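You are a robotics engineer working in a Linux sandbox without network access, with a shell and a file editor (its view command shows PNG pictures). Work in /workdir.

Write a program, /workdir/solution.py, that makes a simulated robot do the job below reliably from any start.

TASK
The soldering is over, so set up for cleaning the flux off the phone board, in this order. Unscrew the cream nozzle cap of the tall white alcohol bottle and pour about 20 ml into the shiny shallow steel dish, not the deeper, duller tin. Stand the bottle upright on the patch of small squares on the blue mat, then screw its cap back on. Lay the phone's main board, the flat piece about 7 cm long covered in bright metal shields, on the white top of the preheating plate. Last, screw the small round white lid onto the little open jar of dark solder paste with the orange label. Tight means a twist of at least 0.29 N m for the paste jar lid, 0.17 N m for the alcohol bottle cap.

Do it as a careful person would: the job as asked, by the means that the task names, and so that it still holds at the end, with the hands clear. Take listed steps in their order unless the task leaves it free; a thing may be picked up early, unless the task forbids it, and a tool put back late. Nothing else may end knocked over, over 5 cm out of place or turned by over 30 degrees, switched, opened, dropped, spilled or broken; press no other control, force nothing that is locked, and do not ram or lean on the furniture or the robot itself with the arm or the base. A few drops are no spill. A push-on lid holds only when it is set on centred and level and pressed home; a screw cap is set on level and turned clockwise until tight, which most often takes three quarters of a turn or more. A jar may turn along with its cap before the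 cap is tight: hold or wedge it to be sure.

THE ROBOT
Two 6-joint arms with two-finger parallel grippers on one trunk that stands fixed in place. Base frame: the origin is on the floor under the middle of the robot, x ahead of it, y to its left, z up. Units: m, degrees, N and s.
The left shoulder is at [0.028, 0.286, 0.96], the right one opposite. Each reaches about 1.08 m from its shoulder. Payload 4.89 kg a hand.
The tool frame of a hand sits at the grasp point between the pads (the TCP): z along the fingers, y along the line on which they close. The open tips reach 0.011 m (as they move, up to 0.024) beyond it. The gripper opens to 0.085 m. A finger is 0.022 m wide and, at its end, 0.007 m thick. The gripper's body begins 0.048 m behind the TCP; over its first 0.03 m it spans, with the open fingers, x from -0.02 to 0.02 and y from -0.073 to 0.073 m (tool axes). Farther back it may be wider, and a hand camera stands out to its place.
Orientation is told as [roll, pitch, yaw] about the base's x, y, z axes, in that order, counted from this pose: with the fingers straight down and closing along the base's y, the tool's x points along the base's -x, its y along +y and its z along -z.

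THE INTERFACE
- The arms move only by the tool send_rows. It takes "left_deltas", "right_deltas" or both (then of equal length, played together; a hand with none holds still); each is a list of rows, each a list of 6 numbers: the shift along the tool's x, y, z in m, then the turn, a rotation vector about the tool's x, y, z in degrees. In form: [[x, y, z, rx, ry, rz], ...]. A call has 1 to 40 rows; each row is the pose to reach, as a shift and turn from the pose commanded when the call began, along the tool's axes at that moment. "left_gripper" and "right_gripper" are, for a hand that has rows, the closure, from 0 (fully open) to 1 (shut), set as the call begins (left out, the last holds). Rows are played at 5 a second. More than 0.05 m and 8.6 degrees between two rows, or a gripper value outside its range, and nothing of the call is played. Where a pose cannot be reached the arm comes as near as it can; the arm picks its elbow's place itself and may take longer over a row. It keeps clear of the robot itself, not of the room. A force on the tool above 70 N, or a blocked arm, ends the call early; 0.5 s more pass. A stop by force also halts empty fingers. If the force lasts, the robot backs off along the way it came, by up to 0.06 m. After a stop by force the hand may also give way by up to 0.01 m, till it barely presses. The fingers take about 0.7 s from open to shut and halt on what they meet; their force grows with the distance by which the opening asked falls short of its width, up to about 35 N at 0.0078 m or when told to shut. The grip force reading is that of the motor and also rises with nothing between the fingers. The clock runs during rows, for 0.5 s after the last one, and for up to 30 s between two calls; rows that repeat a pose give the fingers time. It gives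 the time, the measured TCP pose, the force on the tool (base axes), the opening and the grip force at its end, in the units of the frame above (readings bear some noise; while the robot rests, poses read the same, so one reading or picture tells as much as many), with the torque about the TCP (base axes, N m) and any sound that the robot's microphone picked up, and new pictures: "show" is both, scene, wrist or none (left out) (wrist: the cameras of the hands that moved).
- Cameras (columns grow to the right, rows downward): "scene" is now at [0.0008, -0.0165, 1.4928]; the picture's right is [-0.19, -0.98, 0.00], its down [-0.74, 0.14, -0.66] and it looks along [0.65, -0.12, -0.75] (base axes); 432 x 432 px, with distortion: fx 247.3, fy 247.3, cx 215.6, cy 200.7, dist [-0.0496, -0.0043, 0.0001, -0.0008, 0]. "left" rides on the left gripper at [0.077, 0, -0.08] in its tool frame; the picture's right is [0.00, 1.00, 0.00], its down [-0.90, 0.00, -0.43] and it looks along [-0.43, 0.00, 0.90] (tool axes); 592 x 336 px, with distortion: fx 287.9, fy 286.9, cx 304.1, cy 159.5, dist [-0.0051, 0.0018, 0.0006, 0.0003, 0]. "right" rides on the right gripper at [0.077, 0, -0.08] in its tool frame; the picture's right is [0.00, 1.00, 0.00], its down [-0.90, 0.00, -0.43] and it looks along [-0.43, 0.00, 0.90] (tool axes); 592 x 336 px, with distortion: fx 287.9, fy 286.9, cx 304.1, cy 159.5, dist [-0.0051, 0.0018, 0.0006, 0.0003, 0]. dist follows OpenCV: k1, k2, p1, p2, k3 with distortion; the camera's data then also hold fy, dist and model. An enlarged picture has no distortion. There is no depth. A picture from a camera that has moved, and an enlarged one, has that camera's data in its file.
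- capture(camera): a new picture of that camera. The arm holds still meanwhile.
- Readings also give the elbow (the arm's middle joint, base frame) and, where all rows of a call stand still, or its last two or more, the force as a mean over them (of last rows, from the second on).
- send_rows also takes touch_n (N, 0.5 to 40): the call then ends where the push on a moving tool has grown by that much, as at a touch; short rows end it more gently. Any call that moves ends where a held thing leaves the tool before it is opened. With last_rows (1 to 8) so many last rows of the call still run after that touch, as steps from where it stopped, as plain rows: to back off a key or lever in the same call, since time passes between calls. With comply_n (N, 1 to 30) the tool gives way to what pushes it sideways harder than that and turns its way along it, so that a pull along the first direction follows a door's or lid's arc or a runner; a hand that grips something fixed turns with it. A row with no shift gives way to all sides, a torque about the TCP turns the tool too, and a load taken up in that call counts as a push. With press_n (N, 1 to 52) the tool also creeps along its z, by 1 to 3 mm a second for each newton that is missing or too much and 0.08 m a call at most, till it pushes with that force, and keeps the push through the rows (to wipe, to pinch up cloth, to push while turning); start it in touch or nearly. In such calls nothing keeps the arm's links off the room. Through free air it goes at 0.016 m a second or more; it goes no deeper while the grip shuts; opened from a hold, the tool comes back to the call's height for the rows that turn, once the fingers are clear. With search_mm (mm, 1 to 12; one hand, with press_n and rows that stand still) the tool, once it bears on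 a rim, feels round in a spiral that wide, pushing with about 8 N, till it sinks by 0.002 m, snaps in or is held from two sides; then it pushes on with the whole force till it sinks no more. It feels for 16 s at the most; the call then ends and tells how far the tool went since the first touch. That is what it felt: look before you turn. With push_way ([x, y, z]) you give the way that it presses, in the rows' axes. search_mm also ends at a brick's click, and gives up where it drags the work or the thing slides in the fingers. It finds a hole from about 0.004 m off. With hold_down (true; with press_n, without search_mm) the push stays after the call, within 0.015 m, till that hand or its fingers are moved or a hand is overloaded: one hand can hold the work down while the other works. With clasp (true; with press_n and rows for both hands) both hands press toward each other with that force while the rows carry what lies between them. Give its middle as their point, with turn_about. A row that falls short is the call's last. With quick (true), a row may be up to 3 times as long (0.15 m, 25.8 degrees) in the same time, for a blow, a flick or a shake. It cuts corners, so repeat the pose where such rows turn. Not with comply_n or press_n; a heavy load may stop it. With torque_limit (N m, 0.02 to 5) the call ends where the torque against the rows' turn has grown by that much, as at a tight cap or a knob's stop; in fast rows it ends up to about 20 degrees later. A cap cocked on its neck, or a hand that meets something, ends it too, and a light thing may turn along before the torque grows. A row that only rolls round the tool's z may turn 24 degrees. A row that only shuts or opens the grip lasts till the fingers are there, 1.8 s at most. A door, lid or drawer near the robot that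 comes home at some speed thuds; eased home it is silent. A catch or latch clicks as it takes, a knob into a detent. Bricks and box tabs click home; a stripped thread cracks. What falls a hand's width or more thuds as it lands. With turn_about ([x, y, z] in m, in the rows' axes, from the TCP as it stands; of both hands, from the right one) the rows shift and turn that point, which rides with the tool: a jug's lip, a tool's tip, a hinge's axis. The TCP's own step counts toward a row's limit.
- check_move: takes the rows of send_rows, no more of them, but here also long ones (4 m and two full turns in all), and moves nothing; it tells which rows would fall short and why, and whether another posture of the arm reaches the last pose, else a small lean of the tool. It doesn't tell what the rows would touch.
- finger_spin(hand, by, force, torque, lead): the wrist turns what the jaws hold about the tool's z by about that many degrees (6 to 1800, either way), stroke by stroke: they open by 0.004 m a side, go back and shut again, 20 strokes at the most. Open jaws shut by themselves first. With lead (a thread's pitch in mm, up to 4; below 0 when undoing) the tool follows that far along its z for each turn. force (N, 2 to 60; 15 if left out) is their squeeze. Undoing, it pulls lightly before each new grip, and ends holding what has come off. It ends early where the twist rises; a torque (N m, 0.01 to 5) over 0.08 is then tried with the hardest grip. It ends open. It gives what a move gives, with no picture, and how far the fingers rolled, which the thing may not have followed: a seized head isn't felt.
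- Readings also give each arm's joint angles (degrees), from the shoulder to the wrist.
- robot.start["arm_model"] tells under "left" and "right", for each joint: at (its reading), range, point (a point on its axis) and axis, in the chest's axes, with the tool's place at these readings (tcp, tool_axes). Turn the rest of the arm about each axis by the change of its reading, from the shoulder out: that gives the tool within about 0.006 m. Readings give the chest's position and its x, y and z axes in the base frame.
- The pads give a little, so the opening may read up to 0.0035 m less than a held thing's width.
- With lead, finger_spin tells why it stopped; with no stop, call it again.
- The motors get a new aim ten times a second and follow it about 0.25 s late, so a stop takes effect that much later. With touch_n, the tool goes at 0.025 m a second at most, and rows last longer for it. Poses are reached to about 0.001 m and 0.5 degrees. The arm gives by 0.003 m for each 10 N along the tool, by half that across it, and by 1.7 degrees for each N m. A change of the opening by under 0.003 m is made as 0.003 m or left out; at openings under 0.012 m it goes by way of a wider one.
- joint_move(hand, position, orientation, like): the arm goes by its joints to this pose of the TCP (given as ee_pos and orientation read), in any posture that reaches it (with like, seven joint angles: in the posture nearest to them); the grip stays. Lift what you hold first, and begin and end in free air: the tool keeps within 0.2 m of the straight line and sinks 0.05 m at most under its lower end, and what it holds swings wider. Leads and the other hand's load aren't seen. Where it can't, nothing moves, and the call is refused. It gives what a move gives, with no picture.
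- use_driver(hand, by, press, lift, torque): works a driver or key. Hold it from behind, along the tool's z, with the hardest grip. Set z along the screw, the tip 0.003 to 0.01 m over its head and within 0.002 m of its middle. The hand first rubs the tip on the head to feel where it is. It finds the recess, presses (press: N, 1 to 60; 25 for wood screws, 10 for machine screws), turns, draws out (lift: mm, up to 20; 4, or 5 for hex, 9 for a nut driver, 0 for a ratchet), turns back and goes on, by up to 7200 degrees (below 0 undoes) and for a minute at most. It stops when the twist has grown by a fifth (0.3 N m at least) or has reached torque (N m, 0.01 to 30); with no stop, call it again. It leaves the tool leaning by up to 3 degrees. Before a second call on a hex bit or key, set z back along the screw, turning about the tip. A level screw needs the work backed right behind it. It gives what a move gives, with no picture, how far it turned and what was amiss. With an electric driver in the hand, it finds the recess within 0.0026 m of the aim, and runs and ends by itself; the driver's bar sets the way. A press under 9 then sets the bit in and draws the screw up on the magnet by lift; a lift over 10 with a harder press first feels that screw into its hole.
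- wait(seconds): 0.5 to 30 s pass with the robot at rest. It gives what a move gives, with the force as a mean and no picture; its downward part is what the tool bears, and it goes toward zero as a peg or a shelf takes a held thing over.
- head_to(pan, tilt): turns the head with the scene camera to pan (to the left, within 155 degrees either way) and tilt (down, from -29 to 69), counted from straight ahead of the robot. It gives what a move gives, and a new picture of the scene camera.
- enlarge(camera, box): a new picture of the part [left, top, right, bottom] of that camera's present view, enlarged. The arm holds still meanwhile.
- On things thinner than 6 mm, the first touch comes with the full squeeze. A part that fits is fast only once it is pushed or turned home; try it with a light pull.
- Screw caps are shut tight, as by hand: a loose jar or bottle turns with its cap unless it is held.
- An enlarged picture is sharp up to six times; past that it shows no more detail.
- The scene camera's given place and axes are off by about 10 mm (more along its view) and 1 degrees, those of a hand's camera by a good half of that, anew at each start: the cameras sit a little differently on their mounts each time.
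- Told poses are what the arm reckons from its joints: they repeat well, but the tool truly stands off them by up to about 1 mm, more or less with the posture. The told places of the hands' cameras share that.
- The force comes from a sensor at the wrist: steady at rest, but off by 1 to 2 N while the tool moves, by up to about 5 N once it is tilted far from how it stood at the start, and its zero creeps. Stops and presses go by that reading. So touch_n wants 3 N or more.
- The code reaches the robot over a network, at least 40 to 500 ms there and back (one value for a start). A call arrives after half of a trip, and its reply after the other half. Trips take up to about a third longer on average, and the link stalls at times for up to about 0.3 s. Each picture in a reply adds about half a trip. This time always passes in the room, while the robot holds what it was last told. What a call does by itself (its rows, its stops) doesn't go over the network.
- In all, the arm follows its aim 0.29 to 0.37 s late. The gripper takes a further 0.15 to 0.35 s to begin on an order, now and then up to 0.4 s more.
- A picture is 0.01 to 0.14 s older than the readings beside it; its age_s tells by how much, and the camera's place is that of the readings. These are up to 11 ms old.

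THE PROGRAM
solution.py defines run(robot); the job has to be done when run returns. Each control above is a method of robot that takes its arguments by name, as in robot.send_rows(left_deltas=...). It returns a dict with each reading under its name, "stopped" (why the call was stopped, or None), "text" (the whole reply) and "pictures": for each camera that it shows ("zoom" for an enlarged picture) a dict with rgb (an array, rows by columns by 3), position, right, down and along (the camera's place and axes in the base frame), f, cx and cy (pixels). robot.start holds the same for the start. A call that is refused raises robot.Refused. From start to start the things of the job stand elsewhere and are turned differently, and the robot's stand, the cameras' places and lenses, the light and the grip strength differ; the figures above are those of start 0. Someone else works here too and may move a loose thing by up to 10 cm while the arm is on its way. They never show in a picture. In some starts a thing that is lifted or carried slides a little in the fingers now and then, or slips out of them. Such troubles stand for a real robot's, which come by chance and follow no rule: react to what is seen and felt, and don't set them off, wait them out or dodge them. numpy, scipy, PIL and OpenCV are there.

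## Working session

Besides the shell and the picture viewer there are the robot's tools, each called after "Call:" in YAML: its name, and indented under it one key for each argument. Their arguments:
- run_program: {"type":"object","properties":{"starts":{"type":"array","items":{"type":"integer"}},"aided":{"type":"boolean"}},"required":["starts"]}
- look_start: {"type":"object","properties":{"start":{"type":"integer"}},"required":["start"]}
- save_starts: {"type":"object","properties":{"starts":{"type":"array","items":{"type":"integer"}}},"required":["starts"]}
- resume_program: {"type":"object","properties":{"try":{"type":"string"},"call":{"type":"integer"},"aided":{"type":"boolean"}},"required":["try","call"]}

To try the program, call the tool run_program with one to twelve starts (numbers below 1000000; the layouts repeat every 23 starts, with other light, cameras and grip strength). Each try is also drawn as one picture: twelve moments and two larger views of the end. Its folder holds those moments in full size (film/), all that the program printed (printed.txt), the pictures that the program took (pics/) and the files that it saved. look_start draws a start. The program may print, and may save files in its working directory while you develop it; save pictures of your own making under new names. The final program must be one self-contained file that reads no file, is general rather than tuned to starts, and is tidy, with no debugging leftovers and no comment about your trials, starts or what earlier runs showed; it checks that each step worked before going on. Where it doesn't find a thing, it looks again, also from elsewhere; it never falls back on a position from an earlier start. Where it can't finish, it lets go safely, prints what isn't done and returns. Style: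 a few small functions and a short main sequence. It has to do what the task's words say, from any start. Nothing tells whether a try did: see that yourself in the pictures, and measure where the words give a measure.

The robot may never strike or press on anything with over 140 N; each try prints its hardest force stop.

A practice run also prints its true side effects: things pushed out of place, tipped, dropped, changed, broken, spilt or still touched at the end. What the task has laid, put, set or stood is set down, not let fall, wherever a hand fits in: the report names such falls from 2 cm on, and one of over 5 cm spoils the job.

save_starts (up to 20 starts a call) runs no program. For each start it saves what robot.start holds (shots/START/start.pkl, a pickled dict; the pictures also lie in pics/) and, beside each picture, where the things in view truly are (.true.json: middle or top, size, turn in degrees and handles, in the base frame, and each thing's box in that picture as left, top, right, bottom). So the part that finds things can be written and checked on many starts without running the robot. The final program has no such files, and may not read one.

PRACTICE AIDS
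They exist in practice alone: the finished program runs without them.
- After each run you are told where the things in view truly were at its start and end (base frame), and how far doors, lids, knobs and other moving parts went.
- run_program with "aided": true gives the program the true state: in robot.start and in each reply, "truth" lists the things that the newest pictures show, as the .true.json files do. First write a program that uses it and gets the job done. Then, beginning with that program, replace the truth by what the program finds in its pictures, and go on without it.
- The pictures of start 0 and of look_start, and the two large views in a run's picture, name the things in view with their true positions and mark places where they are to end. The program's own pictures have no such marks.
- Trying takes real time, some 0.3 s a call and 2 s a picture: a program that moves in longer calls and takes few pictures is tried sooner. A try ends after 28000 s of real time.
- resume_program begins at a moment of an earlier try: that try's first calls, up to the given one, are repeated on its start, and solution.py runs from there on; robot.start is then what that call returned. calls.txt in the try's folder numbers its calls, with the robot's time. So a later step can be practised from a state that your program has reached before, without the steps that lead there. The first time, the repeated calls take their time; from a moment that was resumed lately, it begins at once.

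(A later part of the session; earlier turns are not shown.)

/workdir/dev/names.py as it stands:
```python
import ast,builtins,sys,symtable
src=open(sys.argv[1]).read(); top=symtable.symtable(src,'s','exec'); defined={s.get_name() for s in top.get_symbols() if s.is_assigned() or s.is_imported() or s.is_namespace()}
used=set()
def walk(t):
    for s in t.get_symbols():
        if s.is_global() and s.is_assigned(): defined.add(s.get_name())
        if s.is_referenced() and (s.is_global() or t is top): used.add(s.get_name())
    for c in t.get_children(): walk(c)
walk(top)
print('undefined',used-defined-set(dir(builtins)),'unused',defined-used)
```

Call:
run_program:
  starts: [224,209,213,210]
  aided: true

```text
start 224: the program ran to its end; ended at 322 s after 197 calls; force stops 0; side effects: none; picture: runs/061_start224/film.png
truly, at the start (base frame, m): alcohol bottle middle [0.42, -0.054, 0.803], turned -41.0 degrees; steel dipping dish middle [0.614, -0.037, 0.764], turned 88.0 degrees; mat screw grid top [0.499, 0.124, 0.753], turned -90.0 degrees; phone main board middle [0.45, -0.13, 0.751], turned 49.0 degrees; preheating plate top top [0.755, -0.11, 0.829], turned -90.0 degrees; solder paste jar middle [0.576, 0.109, 0.768], turned 141.0 degrees; alcohol bottle cap middle [0.42, -0.054, 0.865], turned -41.0 degrees; tweezers arm middle [0.627, 0.261, 0.757], turned to -0.0 degrees (shut 0.0, open 3.0); purple screwdriver middle [0.621, 0.253, 0.757], turned 2.0 degrees; marker pen cap middle [0.603, 0.272, 0.757], turned -1.0 degrees; marker pen middle [0.603, 0.222, 0.757], turned -1.0 degrees; tweezers middle [0.627, 0.268, 0.754], turned -177.0 degrees; iron stand middle [0.685, 0.215, 0.772], turned -90.0 degrees; vibration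 motor middle [0.581, 0.307, 0.754], turned -90.0 degrees; solder mask vial middle [0.622, 0.358, 0.759], turned 1.0 degrees; opened phone middle [0.529, 0.268, 0.757], turned -91.0 degrees
truly, at the end (base frame, m): alcohol bottle middle [0.442, 0.103, 0.806], turned -40.0 degrees; steel dipping dish middle [0.614, -0.037, 0.764], turned 88.0 degrees; mat screw grid top [0.499, 0.124, 0.753], turned -90.0 degrees; phone main board middle [0.45, -0.13, 0.751], turned 49.0 degrees; preheating plate top top [0.755, -0.11, 0.829], turned -90.0 degrees; solder paste jar middle [0.578, 0.11, 0.768], turned -174.0 degrees; crumpled tissue middle [0.5, 0.44, 0.76]; flux syringe middle [0.462, 0.328, 0.762], turned 118.0 degrees; flex cable middle [0.533, 0.339, 0.755], turned -90.0 degrees; toothbrush middle [0.425, 0.417, 0.758], turned 129.0 degrees; flux syringe cap middle [0.429, 0.31, 0.762], turned 118.0 degrees; phone battery middle [0.517, 0.27, 0.76], turned -91.0 degrees; grey screwdriver middle [0.429, 0.343, 0.761], turned 125.0 degrees; earpiece speaker middle [0.454, 0.298, 0.754], turned -89.0 degrees; opened phone middle [0.529, 0.268, 0.757], turned -91.0 degrees; focus knob middle [0.561, 0.674, 0.965], turned to -0.2 degrees (shut -300.0, open 300.0)
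truly, parts that move: tweezers arm turns from 0 (shut) to 3 (open) degrees: -0 at the start, -0 to -0 on the way, -0 at the end; plate temperature dial turns from 0 (shut) to 270 (open) degrees: 0 at the start, 0 to 0 on the way, 0 at the end; preheating plate switch turns from 0 (shut) to 44 (open) degrees: -0 at the start, -0 to -0 on the way, -0 at the end; focus knob turns from -300 (shut) to 300 (open) degrees: -0.2 at the start, -0.2 to -0.2 on the way, -0.2 at the end
dropped 0 0.062 84 [('jar', [0.576, 0.109, 0.768], 0), ('lid', [0.574, 0.111, 0.787], 8)]
done 134
Tightened the lid to 0.47 N m.

start 209: the program ran to its end; ended at 298 s after 179 calls; force stops 0; side effects: none; picture: runs/061_start209/film.png
truly, at the start (base frame, m): alcohol bottle middle [0.453, -0.032, 0.803], turned 75.0 degrees; steel dipping dish middle [0.646, -0.078, 0.764], turned 130.0 degrees; mat screw grid top [0.549, 0.124, 0.753], turned -90.0 degrees; phone main board middle [0.575, 0.013, 0.751], turned 175.0 degrees; preheating plate top top [0.805, -0.11, 0.829], turned -90.0 degrees; solder paste jar middle [0.459, 0.108, 0.768], turned 164.0 degrees; paste jar lid middle [0.52, 0.19, 0.757], turned -90.0 degrees; phone battery middle [0.567, 0.27, 0.76], turned -91.0 degrees; plastic pry pick middle [0.495, 0.25, 0.753], turned -90.0 degrees; opened phone middle [0.579, 0.268, 0.757], turned -91.0 degrees; stencil case middle [0.462, 0.25, 0.754], turned -90.0 degrees; alcohol bottle cap middle [0.453, -0.032, 0.865], turned 75.0 degrees; earpiece speaker middle [0.504, 0.298, 0.754], turned -89.0 degrees; flux syringe cap middle [0.479, 0.31, 0.762], turned 118.0 degrees; flux syringe middle [0.512, 0.328, 0.762], turned 118.0 degrees;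 marker pen middle [0.653, 0.222, 0.757], turned -1.0 degrees
truly, at the end (base frame, m): alcohol bottle middle [0.606, 0.107, 0.806], turned 77.0 degrees; steel dipping dish middle [0.646, -0.078, 0.764], turned 130.0 degrees; mat screw grid top [0.549, 0.124, 0.753], turned -90.0 degrees; phone main board middle [0.575, 0.013, 0.751], turned 175.0 degrees; preheating plate top top [0.805, -0.11, 0.829], turned -90.0 degrees; solder paste jar middle [0.459, 0.099, 0.768], turned 169.0 degrees; flux syringe middle [0.512, 0.328, 0.762], turned 118.0 degrees; toothbrush middle [0.475, 0.417, 0.758], turned 129.0 degrees; crumpled tissue middle [0.55, 0.44, 0.76]; grey screwdriver middle [0.479, 0.343, 0.761], turned 125.0 degrees; flux syringe cap middle [0.479, 0.31, 0.762], turned 118.0 degrees; charging board middle [0.577, 0.364, 0.754], turned -90.0 degrees; flex cable middle [0.583, 0.339, 0.755], turned -90.0 degrees; dark sim tray middle [0.602, 0.385, 0.756], turned -90.0 degrees; earpiece speaker middle [0.504, 0.298, 0.754], turned -89.0 degrees; rear camera middle [0.615, 0.375, 0.755], turned -90.0 degrees
truly, parts that move: plate temperature dial turns from 0 (shut) to 270 (open) degrees: 0 at the start, 0 to 0 on the way, 0 at the end; preheating plate switch turns from 0 (shut) to 44 (open) degrees: -0 at the start, -0 to -0 on the way, -0 at the end; tweezers arm turns from 0 (shut) to 3 (open) degrees: -0 at the start, -0 to -0 on the way, -0 at the end
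dropped 0 0.067 84 [('jar', [0.459, 0.108, 0.768], 0), ('lid', [0.459, 0.108, 0.785], 0)]
done 134
Tightened the lid to 0.52 N m.

start 213: the program ran to its end; ended at 324 s after 179 calls; force stops 0; side effects: none; picture: runs/061_start213/film.png
truly, at the start (base frame, m): alcohol bottle middle [0.53, 0.085, 0.803], turned 5.0 degrees; steel dipping dish middle [0.639, 0.078, 0.764], turned -107.0 degrees; mat screw grid top [0.549, 0.174, 0.753], turned -90.0 degrees; phone main board middle [0.589, -0.022, 0.751], turned 110.0 degrees; preheating plate top top [0.805, -0.06, 0.829], turned -90.0 degrees; solder paste jar middle [0.537, 0.187, 0.768], turned -155.0 degrees; phone battery middle [0.567, 0.32, 0.76], turned -91.0 degrees; marker pen cap middle [0.653, 0.322, 0.757], turned -1.0 degrees; opened phone middle [0.579, 0.318, 0.757], turned -91.0 degrees; marker pen middle [0.653, 0.272, 0.757], turned -1.0 degrees; purple screwdriver middle [0.671, 0.303, 0.757], turned 2.0 degrees; vibration motor middle [0.631, 0.357, 0.754], turned -90.0 degrees; tweezers arm middle [0.677, 0.311, 0.757], turned to -0.0 degrees (shut 0.0, open 3.0); alcohol bottle cap middle [0.53, 0.085, 0.865], turned 5.0 degrees; tweezers middle [0.677, 0.318, 0.754], turned -177.0 degrees; flex cable middle [0.583, 0.389, 0.755], turned -90.0 degrees
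truly, at the end (base frame, m): alcohol bottle middle [0.607, 0.157, 0.806], turned 9.0 degrees; steel dipping dish middle [0.639, 0.078, 0.764], turned -107.0 degrees; mat screw grid top [0.549, 0.174, 0.753], turned -90.0 degrees; phone main board middle [0.589, -0.022, 0.751], turned 110.0 degrees; preheating plate top top [0.805, -0.06, 0.829], turned -90.0 degrees; solder paste jar middle [0.534, 0.179, 0.768], turned -155.0 degrees; flux syringe middle [0.512, 0.378, 0.762], turned 118.0 degrees; grey screwdriver middle [0.479, 0.393, 0.761], turned 125.0 degrees; earpiece speaker middle [0.504, 0.348, 0.754], turned -89.0 degrees; phone battery middle [0.567, 0.32, 0.76], turned -91.0 degrees; flex cable middle [0.583, 0.389, 0.755], turned -90.0 degrees; opened phone middle [0.579, 0.318, 0.757], turned -91.0 degrees; alcohol bottle cap middle [0.607, 0.157, 0.868], turned 9.0 degrees; plastic pry pick middle [0.495, 0.3, 0.753], turned -90.0 degrees; toothbrush middle [0.475, 0.467, 0.758], turned 129.0 degrees; crumpled tissue middle [0.55, 0.49, 0.76]
truly, parts that move: tweezers arm turns from 0 (shut) to 3 (open) degrees: -0 at the start, -0 to -0 on the way, -0 at the end; plate temperature dial turns from 0 (shut) to 270 (open) degrees: 0 at the start, 0 to 0 on the way, 0 at the end; preheating plate switch turns from 0 (shut) to 44 (open) degrees: -0 at the start, -0 to -0 on the way, -0 at the end
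dropped 0 0.063 84 [('jar', [0.537, 0.187, 0.768], 0), ('lid', [0.537, 0.187, 0.785], 0)]
done 134
Tightened the lid to 0.42 N m.

start 210: the program ran to its end; ended at 298 s after 180 calls; force stops 0; side effects: none; picture: runs/061_start210/film.png
truly, at the start (base frame, m): alcohol bottle middle [0.635, -0.011, 0.803], turned 0.0 degrees; steel dipping dish middle [0.629, 0.08, 0.764], turned -127.0 degrees; mat screw grid top [0.549, 0.174, 0.753], turned -90.0 degrees; phone main board middle [0.475, -0.062, 0.751], turned 124.0 degrees; preheating plate top top [0.805, -0.06, 0.829], turned -90.0 degrees; solder paste jar middle [0.425, 0.165, 0.769], turned 52.0 degrees; phone battery middle [0.567, 0.32, 0.76], turned -91.0 degrees; paste jar lid middle [0.52, 0.24, 0.757], turned -90.0 degrees; opened phone middle [0.579, 0.318, 0.757], turned -91.0 degrees; plastic pry pick middle [0.495, 0.3, 0.753], turned -90.0 degrees; earpiece speaker middle [0.504, 0.348, 0.754], turned -89.0 degrees; flux syringe cap middle [0.479, 0.36, 0.762], turned 118.0 degrees; flux syringe middle [0.512, 0.378, 0.762], turned 118.0 degrees; stencil case middle [0.462, 0.3, 0.754], turned -90.0 degrees; grey screwdriver middle [0.479, 0.393, 0.761], turned 125.0 degrees; marker pen middle [0.653, 0.272, 0.757], turned -1.0 degrees
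truly, at the end (base frame, m): alcohol bottle middle [0.593, 0.153, 0.806], turned 18.0 degrees; steel dipping dish middle [0.629, 0.08, 0.764], turned -127.0 degrees; mat screw grid top [0.549, 0.174, 0.753], turned -90.0 degrees; phone main board middle [0.475, -0.062, 0.751], turned 124.0 degrees; preheating plate top top [0.805, -0.06, 0.829], turned -90.0 degrees; solder paste jar middle [0.428, 0.165, 0.769], turned 57.0 degrees; flux syringe middle [0.512, 0.378, 0.762], turned 118.0 degrees; flux syringe cap middle [0.479, 0.36, 0.762], turned 118.0 degrees; grey screwdriver middle [0.479, 0.393, 0.761], turned 125.0 degrees; earpiece speaker middle [0.504, 0.348, 0.754], turned -89.0 degrees; phone battery middle [0.567, 0.32, 0.76], turned -91.0 degrees; flex cable middle [0.583, 0.389, 0.755], turned -90.0 degrees; charging board middle [0.577, 0.414, 0.754], turned -90.0 degrees; opened phone middle [0.579, 0.318, 0.757], turned -91.0 degrees; alcohol bottle cap middle [0.593, 0.153, 0.868], turned 18.0 degrees; toothbrush middle [0.475, 0.467, 0.758], turned 129.0 degrees
truly, parts that move: plate temperature dial turns from 0 (shut) to 270 (open) degrees: 0 at the start, 0 to 0 on the way, 0 at the end; preheating plate switch turns from 0 (shut) to 44 (open) degrees: -0 at the start, -0 to -0 on the way, -0 at the end; tweezers arm turns from 0 (shut) to 3 (open) degrees: -0 at the start, -0 to -0 on the way, -0 at the end
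dropped 0 0.062 84 [('jar', [0.425, 0.165, 0.769], 3), ('lid', [0.426, 0.165, 0.786], 3)]
done 134
Tightened the lid to 0.45 N m.
```

```bash
cd /workdir/dev; python names.py sol.py; cp sol.py sol_062.py; cp sol.py ../solution.py; grep -c -i -E "harness|truth|pickle" ../solution.py
```

```text
undefined set() unused {'run'}
0
```

Call:
run_program:
  starts: [232,233,234,235,236,237,238,239,240,241,242,243]

```text
start 232: the program ran to its end; ended at 622 s after 368 calls; force stops 0; side effects: none; picture: runs/062_start232/film.png
truly, at the start (base frame, m): alcohol bottle middle [0.453, -0.032, 0.803], turned 75.0 degrees; steel dipping dish middle [0.646, -0.078, 0.764], turned 130.0 degrees; mat screw grid top [0.549, 0.124, 0.753], turned -90.0 degrees; phone main board middle [0.575, 0.013, 0.751], turned 175.0 degrees; preheating plate top top [0.805, -0.11, 0.829], turned -90.0 degrees; solder paste jar middle [0.459, 0.108, 0.768], turned 164.0 degrees; preheating plate switch middle [0.717, -0.19, 0.775], turned to -0.0 degrees (shut 0.0, open 44.0); plate temperature dial middle [0.72, -0.134, 0.779], turned to 0.0 degrees (shut 0.0, open 270.0); scrap tin middle [0.655, -0.21, 0.768], turned -90.0 degrees; scrap shield middle [0.667, -0.203, 0.755], turned 120.0 degrees; scrap shield middle [0.655, -0.224, 0.755], turned 0.0 degrees; scrap shield middle [0.643, -0.203, 0.755], turned -120.0 degrees; preheating plate middle [0.804, -0.11, 0.789], turned -90.0 degrees; alcohol bottle cap middle [0.453, -0.032, 0.865], turned 75.0 degrees; solder mask vial middle [0.672, 0.358, 0.759], turned 1.0 degrees; marker pen cap middle [0.653, 0.272, 0.757], turned -1.0 degrees
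truly, at the end (base frame, m): alcohol bottle middle [0.608, 0.106, 0.806], turned 76.0 degrees; steel dipping dish middle [0.646, -0.078, 0.764], turned 130.0 degrees; mat screw grid top [0.549, 0.124, 0.753], turned -90.0 degrees; phone main board middle [0.803, -0.111, 0.83], turned 90.0 degrees; preheating plate top top [0.805, -0.11, 0.829], turned -90.0 degrees; solder paste jar middle [0.459, 0.108, 0.768], turned 175.0 degrees; flux syringe middle [0.512, 0.328, 0.762], turned 118.0 degrees; grey screwdriver middle [0.479, 0.343, 0.761], turned 125.0 degrees; crumpled tissue middle [0.55, 0.44, 0.76]; toothbrush middle [0.475, 0.417, 0.758], turned 129.0 degrees; flux syringe cap middle [0.479, 0.31, 0.762], turned 118.0 degrees; charging board middle [0.577, 0.364, 0.754], turned -90.0 degrees; flex cable middle [0.583, 0.339, 0.755], turned -90.0 degrees; dark sim tray middle [0.602, 0.385, 0.756], turned -90.0 degrees; earpiece speaker middle [0.504, 0.298, 0.754], turned -89.0 degrees; rear camera middle [0.615, 0.375, 0.755], turned -90.0 degrees
truly, parts that move: preheating plate switch turns from 0 (shut) to 44 (open) degrees: -0 at the start, -0 to -0 on the way, -0 at the end; plate temperature dial turns from 0 (shut) to 270 (open) degrees: 0 at the start, 0 to 0 on the way, 0 at the end; tweezers arm turns from 0 (shut) to 3 (open) degrees: -0 at the start, -0 to -0 on the way, -0 at the end; focus knob turns from -300 (shut) to 300 (open) degrees: -0.2 at the start, -0.2 to -0.2 on the way, -0.2 at the end
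Poured about 20 ml.
Tightened the cap to 0.29 N m.
Tightened the lid to 0.44 N m.
The bench is set up.

start 233: the program ran to its end; ended at 672 s after 365 calls; force stops 0; side effects: none; picture: runs/062_start233/film.png
truly, at the start (base frame, m): alcohol bottle middle [0.635, -0.011, 0.803], turned 0.0 degrees; steel dipping dish middle [0.629, 0.08, 0.764], turned -127.0 degrees; mat screw grid top [0.549, 0.174, 0.753], turned -90.0 degrees; phone main board middle [0.475, -0.062, 0.751], turned 124.0 degrees; preheating plate top top [0.805, -0.06, 0.829], turned -90.0 degrees; solder paste jar middle [0.425, 0.165, 0.769], turned 52.0 degrees; alcohol bottle cap middle [0.635, -0.011, 0.865], turned 0.0 degrees; flux syringe middle [0.512, 0.378, 0.762], turned 118.0 degrees; flux syringe cap middle [0.479, 0.36, 0.762], turned 118.0 degrees; phone battery middle [0.567, 0.32, 0.76], turned -91.0 degrees; earpiece speaker middle [0.504, 0.348, 0.754], turned -89.0 degrees; grey screwdriver middle [0.479, 0.393, 0.761], turned 125.0 degrees; plastic pry pick middle [0.495, 0.3, 0.753], turned -90.0 degrees; opened phone middle [0.579, 0.318, 0.757], turned -91.0 degrees; stencil case middle [0.462, 0.3, 0.754], turned -90.0 degrees; flex cable middle [0.583, 0.389, 0.755], turned -90.0 degrees
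truly, at the end (base frame, m): alcohol bottle middle [0.588, 0.157, 0.806], turned 17.0 degrees; steel dipping dish middle [0.629, 0.08, 0.764], turned -127.0 degrees; mat screw grid top [0.549, 0.174, 0.753], turned -90.0 degrees; phone main board middle [0.801, -0.057, 0.83], turned 90.0 degrees; preheating plate top top [0.805, -0.06, 0.829], turned -90.0 degrees; solder paste jar middle [0.427, 0.162, 0.769], turned 52.0 degrees; flux syringe middle [0.512, 0.378, 0.762], turned 118.0 degrees; flux syringe cap middle [0.479, 0.36, 0.762], turned 118.0 degrees; grey screwdriver middle [0.479, 0.393, 0.761], turned 125.0 degrees; earpiece speaker middle [0.504, 0.348, 0.754], turned -89.0 degrees; phone battery middle [0.567, 0.32, 0.76], turned -91.0 degrees; flex cable middle [0.583, 0.389, 0.755], turned -90.0 degrees; used wick piece middle [0.501, 0.436, 0.753], turned -90.0 degrees; alcohol bottle cap middle [0.588, 0.157, 0.868], turned 112.0 degrees; charging board middle [0.577, 0.414, 0.754], turned -90.0 degrees; steel spatula middle [0.558, 0.457, 0.755], turned 128.0 degrees
truly, parts that move: plate temperature dial turns from 0 (shut) to 270 (open) degrees: 0 at the start, 0 to 0 on the way, 0 at the end; preheating plate switch turns from 0 (shut) to 44 (open) degrees: -0 at the start, -0 to -0 on the way, -0 at the end; tweezers arm turns from 0 (shut) to 3 (open) degrees: -0 at the start, -0 to -0 on the way, -0 at the end
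Poured about 19 ml.
Tightened the cap to 0.30 N m.
Tightened the lid to 0.50 N m.
The bench is set up.

start 234: the program ran to its end; ended at 658 s after 386 calls; force stops 0; side effects: none; picture: runs/062_start234/film.png
truly, at the start (base frame, m): alcohol bottle middle [0.618, -0.045, 0.803], turned -49.0 degrees; steel dipping dish middle [0.518, -0.038, 0.764], turned -166.0 degrees; mat screw grid top [0.599, 0.124, 0.753], turned -90.0 degrees; phone main board middle [0.607, -0.112, 0.751], turned -17.0 degrees; preheating plate top top [0.855, -0.11, 0.829], turned -90.0 degrees; solder paste jar middle [0.662, 0.127, 0.768], turned 52.0 degrees; scrap tin middle [0.705, -0.21, 0.768], turned -90.0 degrees; scrap shield middle [0.705, -0.224, 0.755], turned 0.0 degrees; alcohol bottle cap middle [0.618, -0.045, 0.865], turned -49.0 degrees; scrap shield middle [0.693, -0.203, 0.755], turned -120.0 degrees; preheating plate switch middle [0.767, -0.19, 0.775], turned to -0.0 degrees (shut 0.0, open 44.0); scrap shield middle [0.717, -0.203, 0.755], turned 120.0 degrees; paste jar lid middle [0.57, 0.19, 0.757], turned -90.0 degrees; stencil case middle [0.512, 0.25, 0.754], turned -90.0 degrees; plastic pry pick middle [0.545, 0.25, 0.753], turned -90.0 degrees; plate temperature dial middle [0.77, -0.134, 0.779], turned to 0.0 degrees (shut 0.0, open 270.0)
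truly, at the end (base frame, m): alcohol bottle middle [0.539, 0.109, 0.806], turned -36.0 degrees; steel dipping dish middle [0.518, -0.038, 0.764], turned -166.0 degrees; mat screw grid top [0.599, 0.124, 0.753], turned -90.0 degrees; phone main board middle [0.853, -0.113, 0.83], turned 91.0 degrees; preheating plate top top [0.855, -0.11, 0.829], turned -90.0 degrees; solder paste jar middle [0.662, 0.127, 0.768], turned 36.0 degrees; grey screwdriver middle [0.529, 0.343, 0.761], turned 125.0 degrees; toothbrush middle [0.525, 0.417, 0.758], turned 129.0 degrees; flux syringe middle [0.562, 0.328, 0.762], turned 118.0 degrees; flux syringe cap middle [0.529, 0.31, 0.762], turned 118.0 degrees; crumpled tissue middle [0.6, 0.44, 0.76]; earpiece speaker middle [0.554, 0.298, 0.754], turned -89.0 degrees; flex cable middle [0.633, 0.339, 0.755], turned -90.0 degrees; stencil case middle [0.512, 0.25, 0.754], turned -90.0 degrees; plastic pry pick middle [0.545, 0.25, 0.753], turned -90.0 degrees; phone battery middle [0.617, 0.27, 0.76], turned -91.0 degrees
truly, parts that move: preheating plate switch turns from 0 (shut) to 44 (open) degrees: -0 at the start, -0 to -0 on the way, -0 at the end; plate temperature dial turns from 0 (shut) to 270 (open) degrees: 0 at the start, 0 to 0 on the way, 0 at the end; tweezers arm turns from 0 (shut) to 3 (open) degrees: -0 at the start, -0 to -0 on the way, -0 at the end
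Poured about 19 ml.
Tightened the cap to 0.31 N m.
Tightened the lid to 0.46 N m.
The bench is set up.

start 235: the program ran to its end; ended at 655 s after 376 calls; force stops 0; side effects: none; picture: runs/062_start235/film.png
truly, at the start (base frame, m): alcohol bottle middle [0.433, -0.089, 0.803], turned -21.0 degrees; steel dipping dish middle [0.611, -0.041, 0.764], turned -105.0 degrees; mat screw grid top [0.549, 0.124, 0.753], turned -90.0 degrees; phone main board middle [0.489, -0.151, 0.751], turned -43.0 degrees; preheating plate top top [0.805, -0.11, 0.829], turned -90.0 degrees; solder paste jar middle [0.592, 0.14, 0.768], turned 8.0 degrees; paste jar lid middle [0.52, 0.19, 0.757], turned -90.0 degrees; alcohol bottle cap middle [0.433, -0.089, 0.865], turned -21.0 degrees; phone battery middle [0.567, 0.27, 0.76], turned -91.0 degrees; plastic pry pick middle [0.495, 0.25, 0.753], turned -90.0 degrees; opened phone middle [0.579, 0.268, 0.757], turned -91.0 degrees; stencil case middle [0.462, 0.25, 0.754], turned -90.0 degrees; scrap tin middle [0.655, -0.21, 0.768], turned -90.0 degrees; flux syringe cap middle [0.479, 0.31, 0.762], turned 118.0 degrees; scrap shield middle [0.655, -0.224, 0.755], turned 0.0 degrees; earpiece speaker middle [0.504, 0.298, 0.754], turned -89.0 degrees
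truly, at the end (base frame, m): alcohol bottle middle [0.488, 0.108, 0.806], turned -20.0 degrees; steel dipping dish middle [0.611, -0.041, 0.764], turned -105.0 degrees; mat screw grid top [0.549, 0.124, 0.753], turned -90.0 degrees; phone main board middle [0.802, -0.111, 0.83], turned 90.0 degrees; preheating plate top top [0.805, -0.11, 0.829], turned -90.0 degrees; solder paste jar middle [0.593, 0.141, 0.768], turned 12.0 degrees; flux syringe middle [0.512, 0.328, 0.762], turned 118.0 degrees; crumpled tissue middle [0.55, 0.44, 0.76]; grey screwdriver middle [0.479, 0.343, 0.761], turned 125.0 degrees; toothbrush middle [0.475, 0.417, 0.758], turned 129.0 degrees; flux syringe cap middle [0.479, 0.31, 0.762], turned 118.0 degrees; flex cable middle [0.583, 0.339, 0.755], turned -90.0 degrees; earpiece speaker middle [0.504, 0.298, 0.754], turned -89.0 degrees; phone battery middle [0.567, 0.27, 0.76], turned -91.0 degrees; opened phone middle [0.579, 0.268, 0.757], turned -91.0 degrees; plastic pry pick middle [0.495, 0.25, 0.753], turned -90.0 degrees
truly, parts that move: plate temperature dial turns from 0 (shut) to 270 (open) degrees: 0 at the start, 0 to 0 on the way, 0 at the end; preheating plate switch turns from 0 (shut) to 44 (open) degrees: -0 at the start, -0 to -0 on the way, -0 at the end; tweezers arm turns from 0 (shut) to 3 (open) degrees: -0 at the start, -0 to -0 on the way, -0 at the end; focus knob turns from -300 (shut) to 300 (open) degrees: -0.2 at the start, -0.2 to -0.2 on the way, -0.2 at the end
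Poured about 20 ml.
Tightened the cap to 0.30 N m.
Tightened the lid to 0.46 N m.
The bench is set up.

start 236: the program ran to its end; ended at 651 s after 365 calls; force stops 0; side effects: none; picture: runs/062_start236/film.png
truly, at the start (base frame, m): alcohol bottle middle [0.53, 0.085, 0.803], turned 5.0 degrees; steel dipping dish middle [0.639, 0.078, 0.764], turned -107.0 degrees; mat screw grid top [0.549, 0.174, 0.753], turned -90.0 degrees; phone main board middle [0.589, -0.022, 0.751], turned 110.0 degrees; preheating plate top top [0.805, -0.06, 0.829], turned -90.0 degrees; solder paste jar middle [0.537, 0.187, 0.768], turned -155.0 degrees; phone battery middle [0.567, 0.32, 0.76], turned -91.0 degrees; opened phone middle [0.579, 0.318, 0.757], turned -91.0 degrees; flux syringe middle [0.512, 0.378, 0.762], turned 118.0 degrees; earpiece speaker middle [0.504, 0.348, 0.754], turned -89.0 degrees; plastic pry pick middle [0.495, 0.3, 0.753], turned -90.0 degrees; paste jar lid middle [0.52, 0.24, 0.757], turned -90.0 degrees; flux syringe cap middle [0.479, 0.36, 0.762], turned 118.0 degrees; flex cable middle [0.583, 0.389, 0.755], turned -90.0 degrees; vibration motor middle [0.631, 0.357, 0.754], turned -90.0 degrees; marker pen cap middle [0.653, 0.322, 0.757], turned -1.0 degrees
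truly, at the end (base frame, m): alcohol bottle middle [0.608, 0.158, 0.806], turned 9.0 degrees; steel dipping dish middle [0.639, 0.078, 0.764], turned -107.0 degrees; mat screw grid top [0.549, 0.174, 0.753], turned -90.0 degrees; phone main board middle [0.803, -0.062, 0.83], turned 92.0 degrees; preheating plate top top [0.805, -0.06, 0.829], turned -90.0 degrees; solder paste jar middle [0.537, 0.187, 0.768], turned -152.0 degrees; flux syringe middle [0.512, 0.378, 0.762], turned 118.0 degrees; grey screwdriver middle [0.479, 0.393, 0.761], turned 125.0 degrees; earpiece speaker middle [0.504, 0.348, 0.754], turned -89.0 degrees; phone battery middle [0.567, 0.32, 0.76], turned -91.0 degrees; flex cable middle [0.583, 0.389, 0.755], turned -90.0 degrees; alcohol bottle cap middle [0.608, 0.158, 0.868], turned 106.0 degrees; opened phone middle [0.579, 0.318, 0.757], turned -91.0 degrees; plastic pry pick middle [0.495, 0.3, 0.753], turned -90.0 degrees; toothbrush middle [0.475, 0.467, 0.758], turned 129.0 degrees; stencil case middle [0.462, 0.3, 0.754], turned -90.0 degrees
truly, parts that move: plate temperature dial turns from 0 (shut) to 270 (open) degrees: 0 at the start, 0 to 0 on the way, 0 at the end; preheating plate switch turns from 0 (shut) to 44 (open) degrees: -0 at the start, -0 to -0 on the way, -0 at the end; tweezers arm turns from 0 (shut) to 3 (open) degrees: -0 at the start, -0 to -0 on the way, -0 at the end
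Poured about 18 ml.
Tightened the cap to 0.30 N m.
Tightened the lid to 0.46 N m.
The bench is set up.

start 237: the program ran to its end; ended at 696 s after 370 calls; force stops 0; side effects: none; picture: runs/062_start237/film.png
truly, at the start (base frame, m): alcohol bottle middle [0.427, 0.012, 0.803], turned 141.0 degrees; steel dipping dish middle [0.589, -0.084, 0.764], turned -170.0 degrees; mat screw grid top [0.499, 0.124, 0.753], turned -90.0 degrees; phone main board middle [0.515, -0.165, 0.751], turned 127.0 degrees; preheating plate top top [0.755, -0.11, 0.829], turned -90.0 degrees; solder paste jar middle [0.439, 0.128, 0.768], turned -176.0 degrees; alcohol bottle cap middle [0.427, 0.012, 0.865], turned 141.0 degrees; preheating plate switch middle [0.667, -0.19, 0.775], turned to -0.0 degrees (shut 0.0, open 44.0); plate temperature dial middle [0.67, -0.134, 0.779], turned to 0.0 degrees (shut 0.0, open 270.0); scrap tin middle [0.605, -0.21, 0.768], turned -90.0 degrees; paste jar lid middle [0.47, 0.19, 0.757], turned -90.0 degrees; phone battery middle [0.517, 0.27, 0.76], turned -91.0 degrees; scrap shield middle [0.605, -0.224, 0.755], turned 0.0 degrees; scrap shield middle [0.617, -0.203, 0.755], turned 120.0 degrees; opened phone middle [0.529, 0.268, 0.757], turned -91.0 degrees; marker pen middle [0.603, 0.222, 0.757], turned -1.0 degrees
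truly, at the end (base frame, m): alcohol bottle middle [0.55, 0.106, 0.806], turned 140.0 degrees; steel dipping dish middle [0.589, -0.084, 0.764], turned -170.0 degrees; mat screw grid top [0.499, 0.124, 0.753], turned -90.0 degrees; phone main board middle [0.749, -0.109, 0.83], turned 91.0 degrees; preheating plate top top [0.755, -0.11, 0.829], turned -90.0 degrees; solder paste jar middle [0.438, 0.128, 0.768], turned -173.0 degrees; dark sim tray middle [0.552, 0.385, 0.756], turned -90.0 degrees; crumpled tissue middle [0.5, 0.44, 0.76]; charging board middle [0.527, 0.364, 0.754], turned -90.0 degrees; flux syringe middle [0.462, 0.328, 0.762], turned 118.0 degrees; rear camera middle [0.565, 0.375, 0.755], turned -90.0 degrees; flex cable middle [0.533, 0.339, 0.755], turned -90.0 degrees; coin motor middle [0.566, 0.355, 0.754], turned -90.0 degrees; proximity sensor middle [0.584, 0.337, 0.754], turned -90.0 degrees; toothbrush middle [0.425, 0.417, 0.758], turned 129.0 degrees; solder mask vial cap middle [0.622, 0.368, 0.759], turned 1.0 degrees
truly, parts that move: preheating plate switch turns from 0 (shut) to 44 (open) degrees: -0 at the start, -0 to -0 on the way, -0 at the end; plate temperature dial turns from 0 (shut) to 270 (open) degrees: 0 at the start, 0 to 0 on the way, 0 at the end; tweezers arm turns from 0 (shut) to 3 (open) degrees: -0 at the start, -0 to -0 on the way, -0 at the end; focus knob turns from -300 (shut) to 300 (open) degrees: -0.2 at the start, -0.2 to -0.2 on the way, -0.2 at the end
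Poured about 19 ml.
Tightened the cap to 0.30 N m.
Tightened the lid to 0.49 N m.
The bench is set up.

start 238: the program ran to its end; ended at 610 s after 374 calls; force stops 0; side effects: none; picture: runs/062_start238/film.png
truly, at the start (base frame, m): alcohol bottle middle [0.465, -0.048, 0.803], turned 159.0 degrees; steel dipping dish middle [0.548, -0.143, 0.764], turned -130.0 degrees; mat screw grid top [0.549, 0.174, 0.753], turned -90.0 degrees; phone main board middle [0.426, -0.119, 0.751], turned 132.0 degrees; preheating plate top top [0.805, -0.06, 0.829], turned -90.0 degrees; solder paste jar middle [0.44, 0.156, 0.768], turned 5.0 degrees; phone battery middle [0.567, 0.32, 0.76], turned -91.0 degrees; paste jar lid middle [0.52, 0.24, 0.757], turned -90.0 degrees; opened phone middle [0.579, 0.318, 0.757], turned -91.0 degrees; flux syringe middle [0.512, 0.378, 0.762], turned 118.0 degrees; plastic pry pick middle [0.495, 0.3, 0.753], turned -90.0 degrees; flux syringe cap middle [0.479, 0.36, 0.762], turned 118.0 degrees; earpiece speaker middle [0.504, 0.348, 0.754], turned -89.0 degrees; stencil case middle [0.462, 0.3, 0.754], turned -90.0 degrees; grey screwdriver middle [0.479, 0.393, 0.761], turned 125.0 degrees; preheating plate switch middle [0.717, -0.14, 0.775], turned to -0.0 degrees (shut 0.0, open 44.0)
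truly, at the end (base frame, m): alcohol bottle middle [0.595, 0.156, 0.806], turned 172.0 degrees; steel dipping dish middle [0.548, -0.143, 0.764], turned -130.0 degrees; mat screw grid top [0.549, 0.174, 0.753], turned -90.0 degrees; phone main board middle [0.8, -0.06, 0.83], turned 91.0 degrees; preheating plate top top [0.805, -0.06, 0.829], turned -90.0 degrees; solder paste jar middle [0.439, 0.155, 0.768], turned -7.0 degrees; flux syringe middle [0.512, 0.378, 0.762], turned 118.0 degrees; flux syringe cap middle [0.479, 0.36, 0.762], turned 118.0 degrees; grey screwdriver middle [0.479, 0.393, 0.761], turned 125.0 degrees; earpiece speaker middle [0.504, 0.348, 0.754], turned -89.0 degrees; phone battery middle [0.567, 0.32, 0.76], turned -91.0 degrees; flex cable middle [0.583, 0.389, 0.755], turned -90.0 degrees; charging board middle [0.577, 0.414, 0.754], turned -90.0 degrees; alcohol bottle cap middle [0.595, 0.156, 0.868], turned -113.0 degrees; opened phone middle [0.579, 0.318, 0.757], turned -91.0 degrees; plastic pry pick middle [0.495, 0.3, 0.753], turned -90.0 degrees
truly, parts that move: preheating plate switch turns from 0 (shut) to 44 (open) degrees: -0 at the start, -0 to -0 on the way, -0 at the end; plate temperature dial turns from 0 (shut) to 270 (open) degrees: 0 at the start, 0 to 0 on the way, 0 at the end; tweezers arm turns from 0 (shut) to 3 (open) degrees: -0 at the start, -0 to -0 on the way, -0 at the end
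Poured about 19 ml.
Tightened the cap to 0.31 N m.
Tightened the lid to 0.45 N m.
The bench is set up.

start 239: the program ran to its end; ended at 884 s after 459 calls; force stops 0; side effects: none; picture: runs/062_start239/film.png
truly, at the start (base frame, m): alcohol bottle middle [0.538, 0.07, 0.803], turned -177.0 degrees; steel dipping dish middle [0.565, -0.062, 0.764], turned 170.0 degrees; mat screw grid top [0.549, 0.174, 0.753], turned -90.0 degrees; phone main board middle [0.47, -0.06, 0.751], turned -44.0 degrees; preheating plate top top [0.805, -0.06, 0.829], turned -90.0 degrees; solder paste jar middle [0.455, 0.146, 0.768], turned 55.0 degrees; scrap tin middle [0.655, -0.16, 0.768], turned -90.0 degrees; scrap shield middle [0.655, -0.174, 0.755], turned 0.0 degrees; scrap shield middle [0.643, -0.153, 0.755], turned -120.0 degrees; scrap shield middle [0.667, -0.153, 0.755], turned 120.0 degrees; preheating plate switch middle [0.717, -0.14, 0.775], turned to -0.0 degrees (shut 0.0, open 44.0); rear camera middle [0.615, 0.425, 0.755], turned -90.0 degrees; dark sim tray middle [0.602, 0.435, 0.756], turned -90.0 degrees; solder mask vial cap middle [0.672, 0.418, 0.759], turned 1.0 degrees; front camera middle [0.617, 0.453, 0.755], turned -91.0 degrees; small shield can middle [0.632, 0.439, 0.754], turned -90.0 degrees
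truly, at the end (base frame, m): alcohol bottle middle [0.597, 0.161, 0.806], turned -166.0 degrees; steel dipping dish middle [0.565, -0.062, 0.764], turned 170.0 degrees; mat screw grid top [0.549, 0.174, 0.753], turned -90.0 degrees; phone main board middle [0.804, -0.06, 0.83], turned 91.0 degrees; preheating plate top top [0.805, -0.06, 0.829], turned -90.0 degrees; solder paste jar middle [0.455, 0.146, 0.768], turned 75.0 degrees; flux syringe middle [0.512, 0.378, 0.762], turned 118.0 degrees; flux syringe cap middle [0.479, 0.36, 0.762], turned 118.0 degrees; grey screwdriver middle [0.479, 0.393, 0.761], turned 125.0 degrees; earpiece speaker middle [0.504, 0.348, 0.754], turned -89.0 degrees; phone battery middle [0.567, 0.32, 0.76], turned -91.0 degrees; flex cable middle [0.583, 0.389, 0.755], turned -90.0 degrees; alcohol bottle cap middle [0.597, 0.161, 0.868], turned -73.0 degrees; charging board middle [0.577, 0.414, 0.754], turned -90.0 degrees; opened phone middle [0.579, 0.318, 0.757], turned -91.0 degrees; toothbrush middle [0.475, 0.467, 0.758], turned 129.0 degrees
truly, parts that move: preheating plate switch turns from 0 (shut) to 44 (open) degrees: -0 at the start, -0 to -0 on the way, -0 at the end; plate temperature dial turns from 0 (shut) to 270 (open) degrees: 0 at the start, 0 to 0 on the way, 0 at the end; tweezers arm turns from 0 (shut) to 3 (open) degrees: -0 at the start, -0 to -0 on the way, -0 at the end
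Poured about 19 ml.
Tightened the cap to 0.31 N m.
Tightened the lid to 0.50 N m.
The bench is set up.

start 240: the program ran to its end; ended at 644 s after 369 calls; force stops 0; side effects: none; picture: runs/062_start240/film.png
truly, at the start (base frame, m): alcohol bottle middle [0.38, -0.072, 0.803], turned 25.0 degrees; steel dipping dish middle [0.563, -0.102, 0.764], turned -120.0 degrees; mat screw grid top [0.499, 0.074, 0.753], turned -90.0 degrees; phone main board middle [0.514, -0.246, 0.751], turned -146.0 degrees; preheating plate top top [0.755, -0.16, 0.829], turned -90.0 degrees; solder paste jar middle [0.55, 0.094, 0.768], turned -33.0 degrees; preheating plate switch middle [0.667, -0.24, 0.775], turned to -0.0 degrees (shut 0.0, open 44.0); scrap tin middle [0.605, -0.26, 0.768], turned -90.0 degrees; plate temperature dial middle [0.67, -0.184, 0.779], turned to 0.0 degrees (shut 0.0, open 270.0); scrap shield middle [0.605, -0.274, 0.755], turned 0.0 degrees; scrap shield middle [0.617, -0.253, 0.755], turned 120.0 degrees; preheating plate middle [0.754, -0.16, 0.789], turned -90.0 degrees; scrap shield middle [0.593, -0.253, 0.755], turned -120.0 degrees; phone battery middle [0.517, 0.22, 0.76], turned -91.0 degrees; opened phone middle [0.529, 0.218, 0.757], turned -91.0 degrees; flux syringe middle [0.462, 0.278, 0.762], turned 118.0 degrees
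truly, at the end (base frame, m): alcohol bottle middle [0.438, 0.058, 0.806], turned 14.0 degrees; steel dipping dish middle [0.563, -0.102, 0.764], turned -120.0 degrees; mat screw grid top [0.499, 0.074, 0.753], turned -90.0 degrees; phone main board middle [0.75, -0.161, 0.83], turned 90.0 degrees; preheating plate top top [0.755, -0.16, 0.829], turned -90.0 degrees; solder paste jar middle [0.551, 0.094, 0.768], turned -25.0 degrees; focus knob middle [0.561, 0.624, 0.965], turned to -0.2 degrees (shut -300.0, open 300.0); crumpled tissue middle [0.5, 0.39, 0.76]; charging board middle [0.527, 0.314, 0.754], turned -90.0 degrees; toothbrush middle [0.425, 0.367, 0.758], turned 129.0 degrees; flex cable middle [0.533, 0.289, 0.755], turned -90.0 degrees; flux syringe middle [0.462, 0.278, 0.762], turned 118.0 degrees; steel pry card middle [0.596, 0.435, 0.753], turned -89.0 degrees; black screwdriver middle [0.544, 0.534, 0.768], turned -174.0 degrees; clear dust cap middle [0.631, 0.469, 0.771], turned -85.0 degrees; proximity sensor middle [0.584, 0.287, 0.754], turned -90.0 degrees
truly, parts that move: preheating plate switch turns from 0 (shut) to 44 (open) degrees: -0 at the start, -0 to -0 on the way, -0 at the end; plate temperature dial turns from 0 (shut) to 270 (open) degrees: 0 at the start, 0 to 0 on the way, 0 at the end; focus knob turns from -300 (shut) to 300 (open) degrees: -0.2 at the start, -0.2 to -0.2 on the way, -0.2 at the end; tweezers arm turns from 0 (shut) to 3 (open) degrees: -0 at the start, -0 to -0 on the way, -0 at the end; iron temperature dial turns from 0 (shut) to 270 (open) degrees: 180 at the start, 180 to 180 on the way, 180 at the end
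Poured about 19 ml.
Tightened the cap to 0.29 N m.
Tightened the lid to 0.42 N m.
The bench is set up.

start 241: the program ran to its end; ended at 778 s after 374 calls; force stops 0; side effects: none; picture: runs/062_start241/film.png
truly, at the start (base frame, m): alcohol bottle middle [0.498, -0.178, 0.803], turned 121.0 degrees; steel dipping dish middle [0.66, -0.07, 0.764], turned 79.0 degrees; mat screw grid top [0.549, 0.124, 0.753], turned -90.0 degrees; phone main board middle [0.572, -0.192, 0.751], turned 62.0 degrees; preheating plate top top [0.805, -0.11, 0.829], turned -90.0 degrees; solder paste jar middle [0.426, 0.127, 0.769], turned 35.0 degrees; alcohol bottle cap middle [0.498, -0.178, 0.865], turned 121.0 degrees; scrap tin middle [0.655, -0.21, 0.768], turned -90.0 degrees; scrap shield middle [0.655, -0.224, 0.755], turned 0.0 degrees; scrap shield middle [0.643, -0.203, 0.755], turned -120.0 degrees; scrap shield middle [0.667, -0.203, 0.755], turned 120.0 degrees; paste jar lid middle [0.52, 0.19, 0.757], turned -90.0 degrees; preheating plate switch middle [0.717, -0.19, 0.775], turned to -0.0 degrees (shut 0.0, open 44.0); phone battery middle [0.567, 0.27, 0.76], turned -91.0 degrees; plastic pry pick middle [0.495, 0.25, 0.753], turned -90.0 degrees; opened phone middle [0.579, 0.268, 0.757], turned -91.0 degrees
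truly, at the end (base frame, m): alcohol bottle middle [0.594, 0.108, 0.806], turned 142.0 degrees; steel dipping dish middle [0.66, -0.07, 0.764], turned 79.0 degrees; mat screw grid top [0.549, 0.124, 0.753], turned -90.0 degrees; phone main board middle [0.801, -0.112, 0.83], turned 89.0 degrees; preheating plate top top [0.805, -0.11, 0.829], turned -90.0 degrees; solder paste jar middle [0.429, 0.127, 0.768], turned 14.0 degrees; flux syringe middle [0.512, 0.328, 0.762], turned 118.0 degrees; crumpled tissue middle [0.55, 0.44, 0.76]; toothbrush middle [0.475, 0.417, 0.758], turned 129.0 degrees; grey screwdriver middle [0.478, 0.343, 0.761], turned 125.0 degrees; flux syringe cap middle [0.479, 0.31, 0.762], turned 118.0 degrees; charging board middle [0.577, 0.364, 0.754], turned -90.0 degrees; flex cable middle [0.583, 0.339, 0.755], turned -90.0 degrees; dark sim tray middle [0.602, 0.385, 0.756], turned -90.0 degrees; earpiece speaker middle [0.504, 0.298, 0.754], turned -89.0 degrees; rear camera middle [0.615, 0.375, 0.755], turned -90.0 degrees
truly, parts that move: preheating plate switch turns from 0 (shut) to 44 (open) degrees: -0 at the start, -0 to -0 on the way, -0 at the end; plate temperature dial turns from 0 (shut) to 270 (open) degrees: 0 at the start, 0 to 0 on the way, 0 at the end; tweezers arm turns from 0 (shut) to 3 (open) degrees: -0 at the start, -0 to -0 on the way, -0 at the end; focus knob turns from -300 (shut) to 300 (open) degrees: -0.2 at the start, -0.2 to -0.2 on the way, -0.2 at the end
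Poured about 22 ml.
Tightened the cap to 0.29 N m.
Tightened the lid to 0.41 N m.
The bench is set up.

start 242: the program ran to its end; ended at 651 s after 392 calls; force stops 0; side effects: none; picture: runs/062_start242/film.png
truly, at the start (base frame, m): alcohol bottle middle [0.45, -0.066, 0.803], turned -95.0 degrees; steel dipping dish middle [0.624, -0.066, 0.764], turned -134.0 degrees; mat screw grid top [0.549, 0.074, 0.753], turned -90.0 degrees; phone main board middle [0.514, -0.24, 0.751], turned 38.0 degrees; preheating plate top top [0.805, -0.16, 0.829], turned -90.0 degrees; solder paste jar middle [0.583, 0.093, 0.768], turned 163.0 degrees; phone battery middle [0.567, 0.22, 0.76], turned -91.0 degrees; marker pen cap middle [0.653, 0.222, 0.757], turned -1.0 degrees; opened phone middle [0.579, 0.218, 0.757], turned -91.0 degrees; marker pen middle [0.653, 0.172, 0.757], turned -1.0 degrees; purple screwdriver middle [0.671, 0.203, 0.757], turned 2.0 degrees; tweezers arm middle [0.677, 0.211, 0.757], turned to -0.0 degrees (shut 0.0, open 3.0); vibration motor middle [0.631, 0.257, 0.754], turned -90.0 degrees; tweezers middle [0.677, 0.218, 0.754], turned -177.0 degrees; proximity sensor middle [0.634, 0.287, 0.754], turned -90.0 degrees; flex cable middle [0.583, 0.289, 0.755], turned -90.0 degrees
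truly, at the end (base frame, m): alcohol bottle middle [0.491, 0.056, 0.806], turned -91.0 degrees; steel dipping dish middle [0.624, -0.066, 0.764], turned -134.0 degrees; mat screw grid top [0.549, 0.074, 0.753], turned -90.0 degrees; phone main board middle [0.8, -0.163, 0.83], turned 91.0 degrees; preheating plate top top [0.805, -0.16, 0.829], turned -90.0 degrees; solder paste jar middle [0.584, 0.094, 0.768], turned 171.0 degrees; focus knob middle [0.611, 0.624, 0.965], turned to -0.2 degrees (shut -300.0, open 300.0); crumpled tissue middle [0.55, 0.39, 0.76]; toothbrush middle [0.475, 0.367, 0.758], turned 129.0 degrees; flux syringe middle [0.512, 0.278, 0.762], turned 118.0 degrees; charging board middle [0.577, 0.314, 0.754], turned -90.0 degrees; grey screwdriver middle [0.479, 0.293, 0.761], turned 125.0 degrees; zoom knob middle [0.472, 0.677, 0.997], turned to 0.0 degrees (shut 0.0, open 270.0); flux syringe cap middle [0.479, 0.26, 0.762], turned 118.0 degrees; flex cable middle [0.583, 0.289, 0.755], turned -90.0 degrees; board holder middle [0.51, 0.523, 0.769], turned -64.0 degrees
truly, parts that move: tweezers arm turns from 0 (shut) to 3 (open) degrees: -0 at the start, -0 to -0 on the way, -0 at the end; focus knob turns from -300 (shut) to 300 (open) degrees: -0.2 at the start, -0.2 to -0.2 on the way, -0.2 at the end; preheating plate switch turns from 0 (shut) to 44 (open) degrees: -0 at the start, -0 to -0 on the way, -0 at the end; plate temperature dial turns from 0 (shut) to 270 (open) degrees: 0 at the start, 0 to 0 on the way, 0 at the end; zoom knob turns from 0 (shut) to 270 (open) degrees: 0 at the start, 0 to 0 on the way, 0 at the end
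Poured about 21 ml.
Tightened the cap to 0.30 N m.
Tightened the lid to 0.44 N m.
The bench is set up.

start 243: the program ran to its end; ended at 700 s after 384 calls; force stops 0; side effects: none; picture: runs/062_start243/film.png
truly, at the start (base frame, m): alcohol bottle middle [0.527, -0.062, 0.803], turned -173.0 degrees; steel dipping dish middle [0.693, -0.05, 0.764], turned -1.0 degrees; mat screw grid top [0.599, 0.174, 0.753], turned -90.0 degrees; phone main board middle [0.53, 0.013, 0.751], turned -113.0 degrees; preheating plate top top [0.855, -0.06, 0.829], turned -90.0 degrees; solder paste jar middle [0.588, 0.149, 0.768], turned -17.0 degrees; alcohol bottle cap middle [0.527, -0.062, 0.865], turned -173.0 degrees; paste jar lid middle [0.57, 0.24, 0.757], turned -90.0 degrees; phone battery middle [0.617, 0.32, 0.76], turned -91.0 degrees; opened phone middle [0.629, 0.318, 0.757], turned -91.0 degrees; plastic pry pick middle [0.545, 0.3, 0.753], turned -90.0 degrees; marker pen middle [0.703, 0.272, 0.757], turned -1.0 degrees; earpiece speaker middle [0.554, 0.348, 0.754], turned -89.0 degrees; stencil case middle [0.512, 0.3, 0.754], turned -90.0 degrees; flux syringe middle [0.562, 0.378, 0.762], turned 118.0 degrees; flux syringe cap middle [0.529, 0.36, 0.762], turned 118.0 degrees
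truly, at the end (base frame, m): alcohol bottle middle [0.661, 0.158, 0.806], turned -164.0 degrees; steel dipping dish middle [0.693, -0.05, 0.764], turned -1.0 degrees; mat screw grid top [0.599, 0.174, 0.753], turned -90.0 degrees; phone main board middle [0.84, -0.063, 0.83], turned 89.0 degrees; preheating plate top top [0.855, -0.06, 0.829], turned -90.0 degrees; solder paste jar middle [0.589, 0.149, 0.768], turned -12.0 degrees; grey screwdriver middle [0.528, 0.393, 0.761], turned 125.0 degrees; flux syringe middle [0.562, 0.378, 0.762], turned 118.0 degrees; earpiece speaker middle [0.554, 0.348, 0.754], turned -89.0 degrees; toothbrush middle [0.525, 0.467, 0.758], turned 129.0 degrees; stencil case middle [0.512, 0.3, 0.754], turned -90.0 degrees; plastic pry pick middle [0.545, 0.3, 0.753], turned -90.0 degrees; phone battery middle [0.617, 0.32, 0.76], turned -91.0 degrees; flex cable middle [0.633, 0.389, 0.755], turned -90.0 degrees; charging board middle [0.627, 0.414, 0.754], turned -90.0 degrees; opened phone middle [0.629, 0.318, 0.757], turned -91.0 degrees
truly, parts that move: plate temperature dial turns from 0 (shut) to 270 (open) degrees: 0 at the start, 0 to 0 on the way, 0 at the end; preheating plate switch turns from 0 (shut) to 44 (open) degrees: -0 at the start, -0 to -0 on the way, -0 at the end; tweezers arm turns from 0 (shut) to 3 (open) degrees: -0 at the start, -0 to -0 on the way, -0 at the end
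Poured about 20 ml.
Tightened the cap to 0.28 N m.
Tightened the lid to 0.46 N m.
The bench is set up.
```

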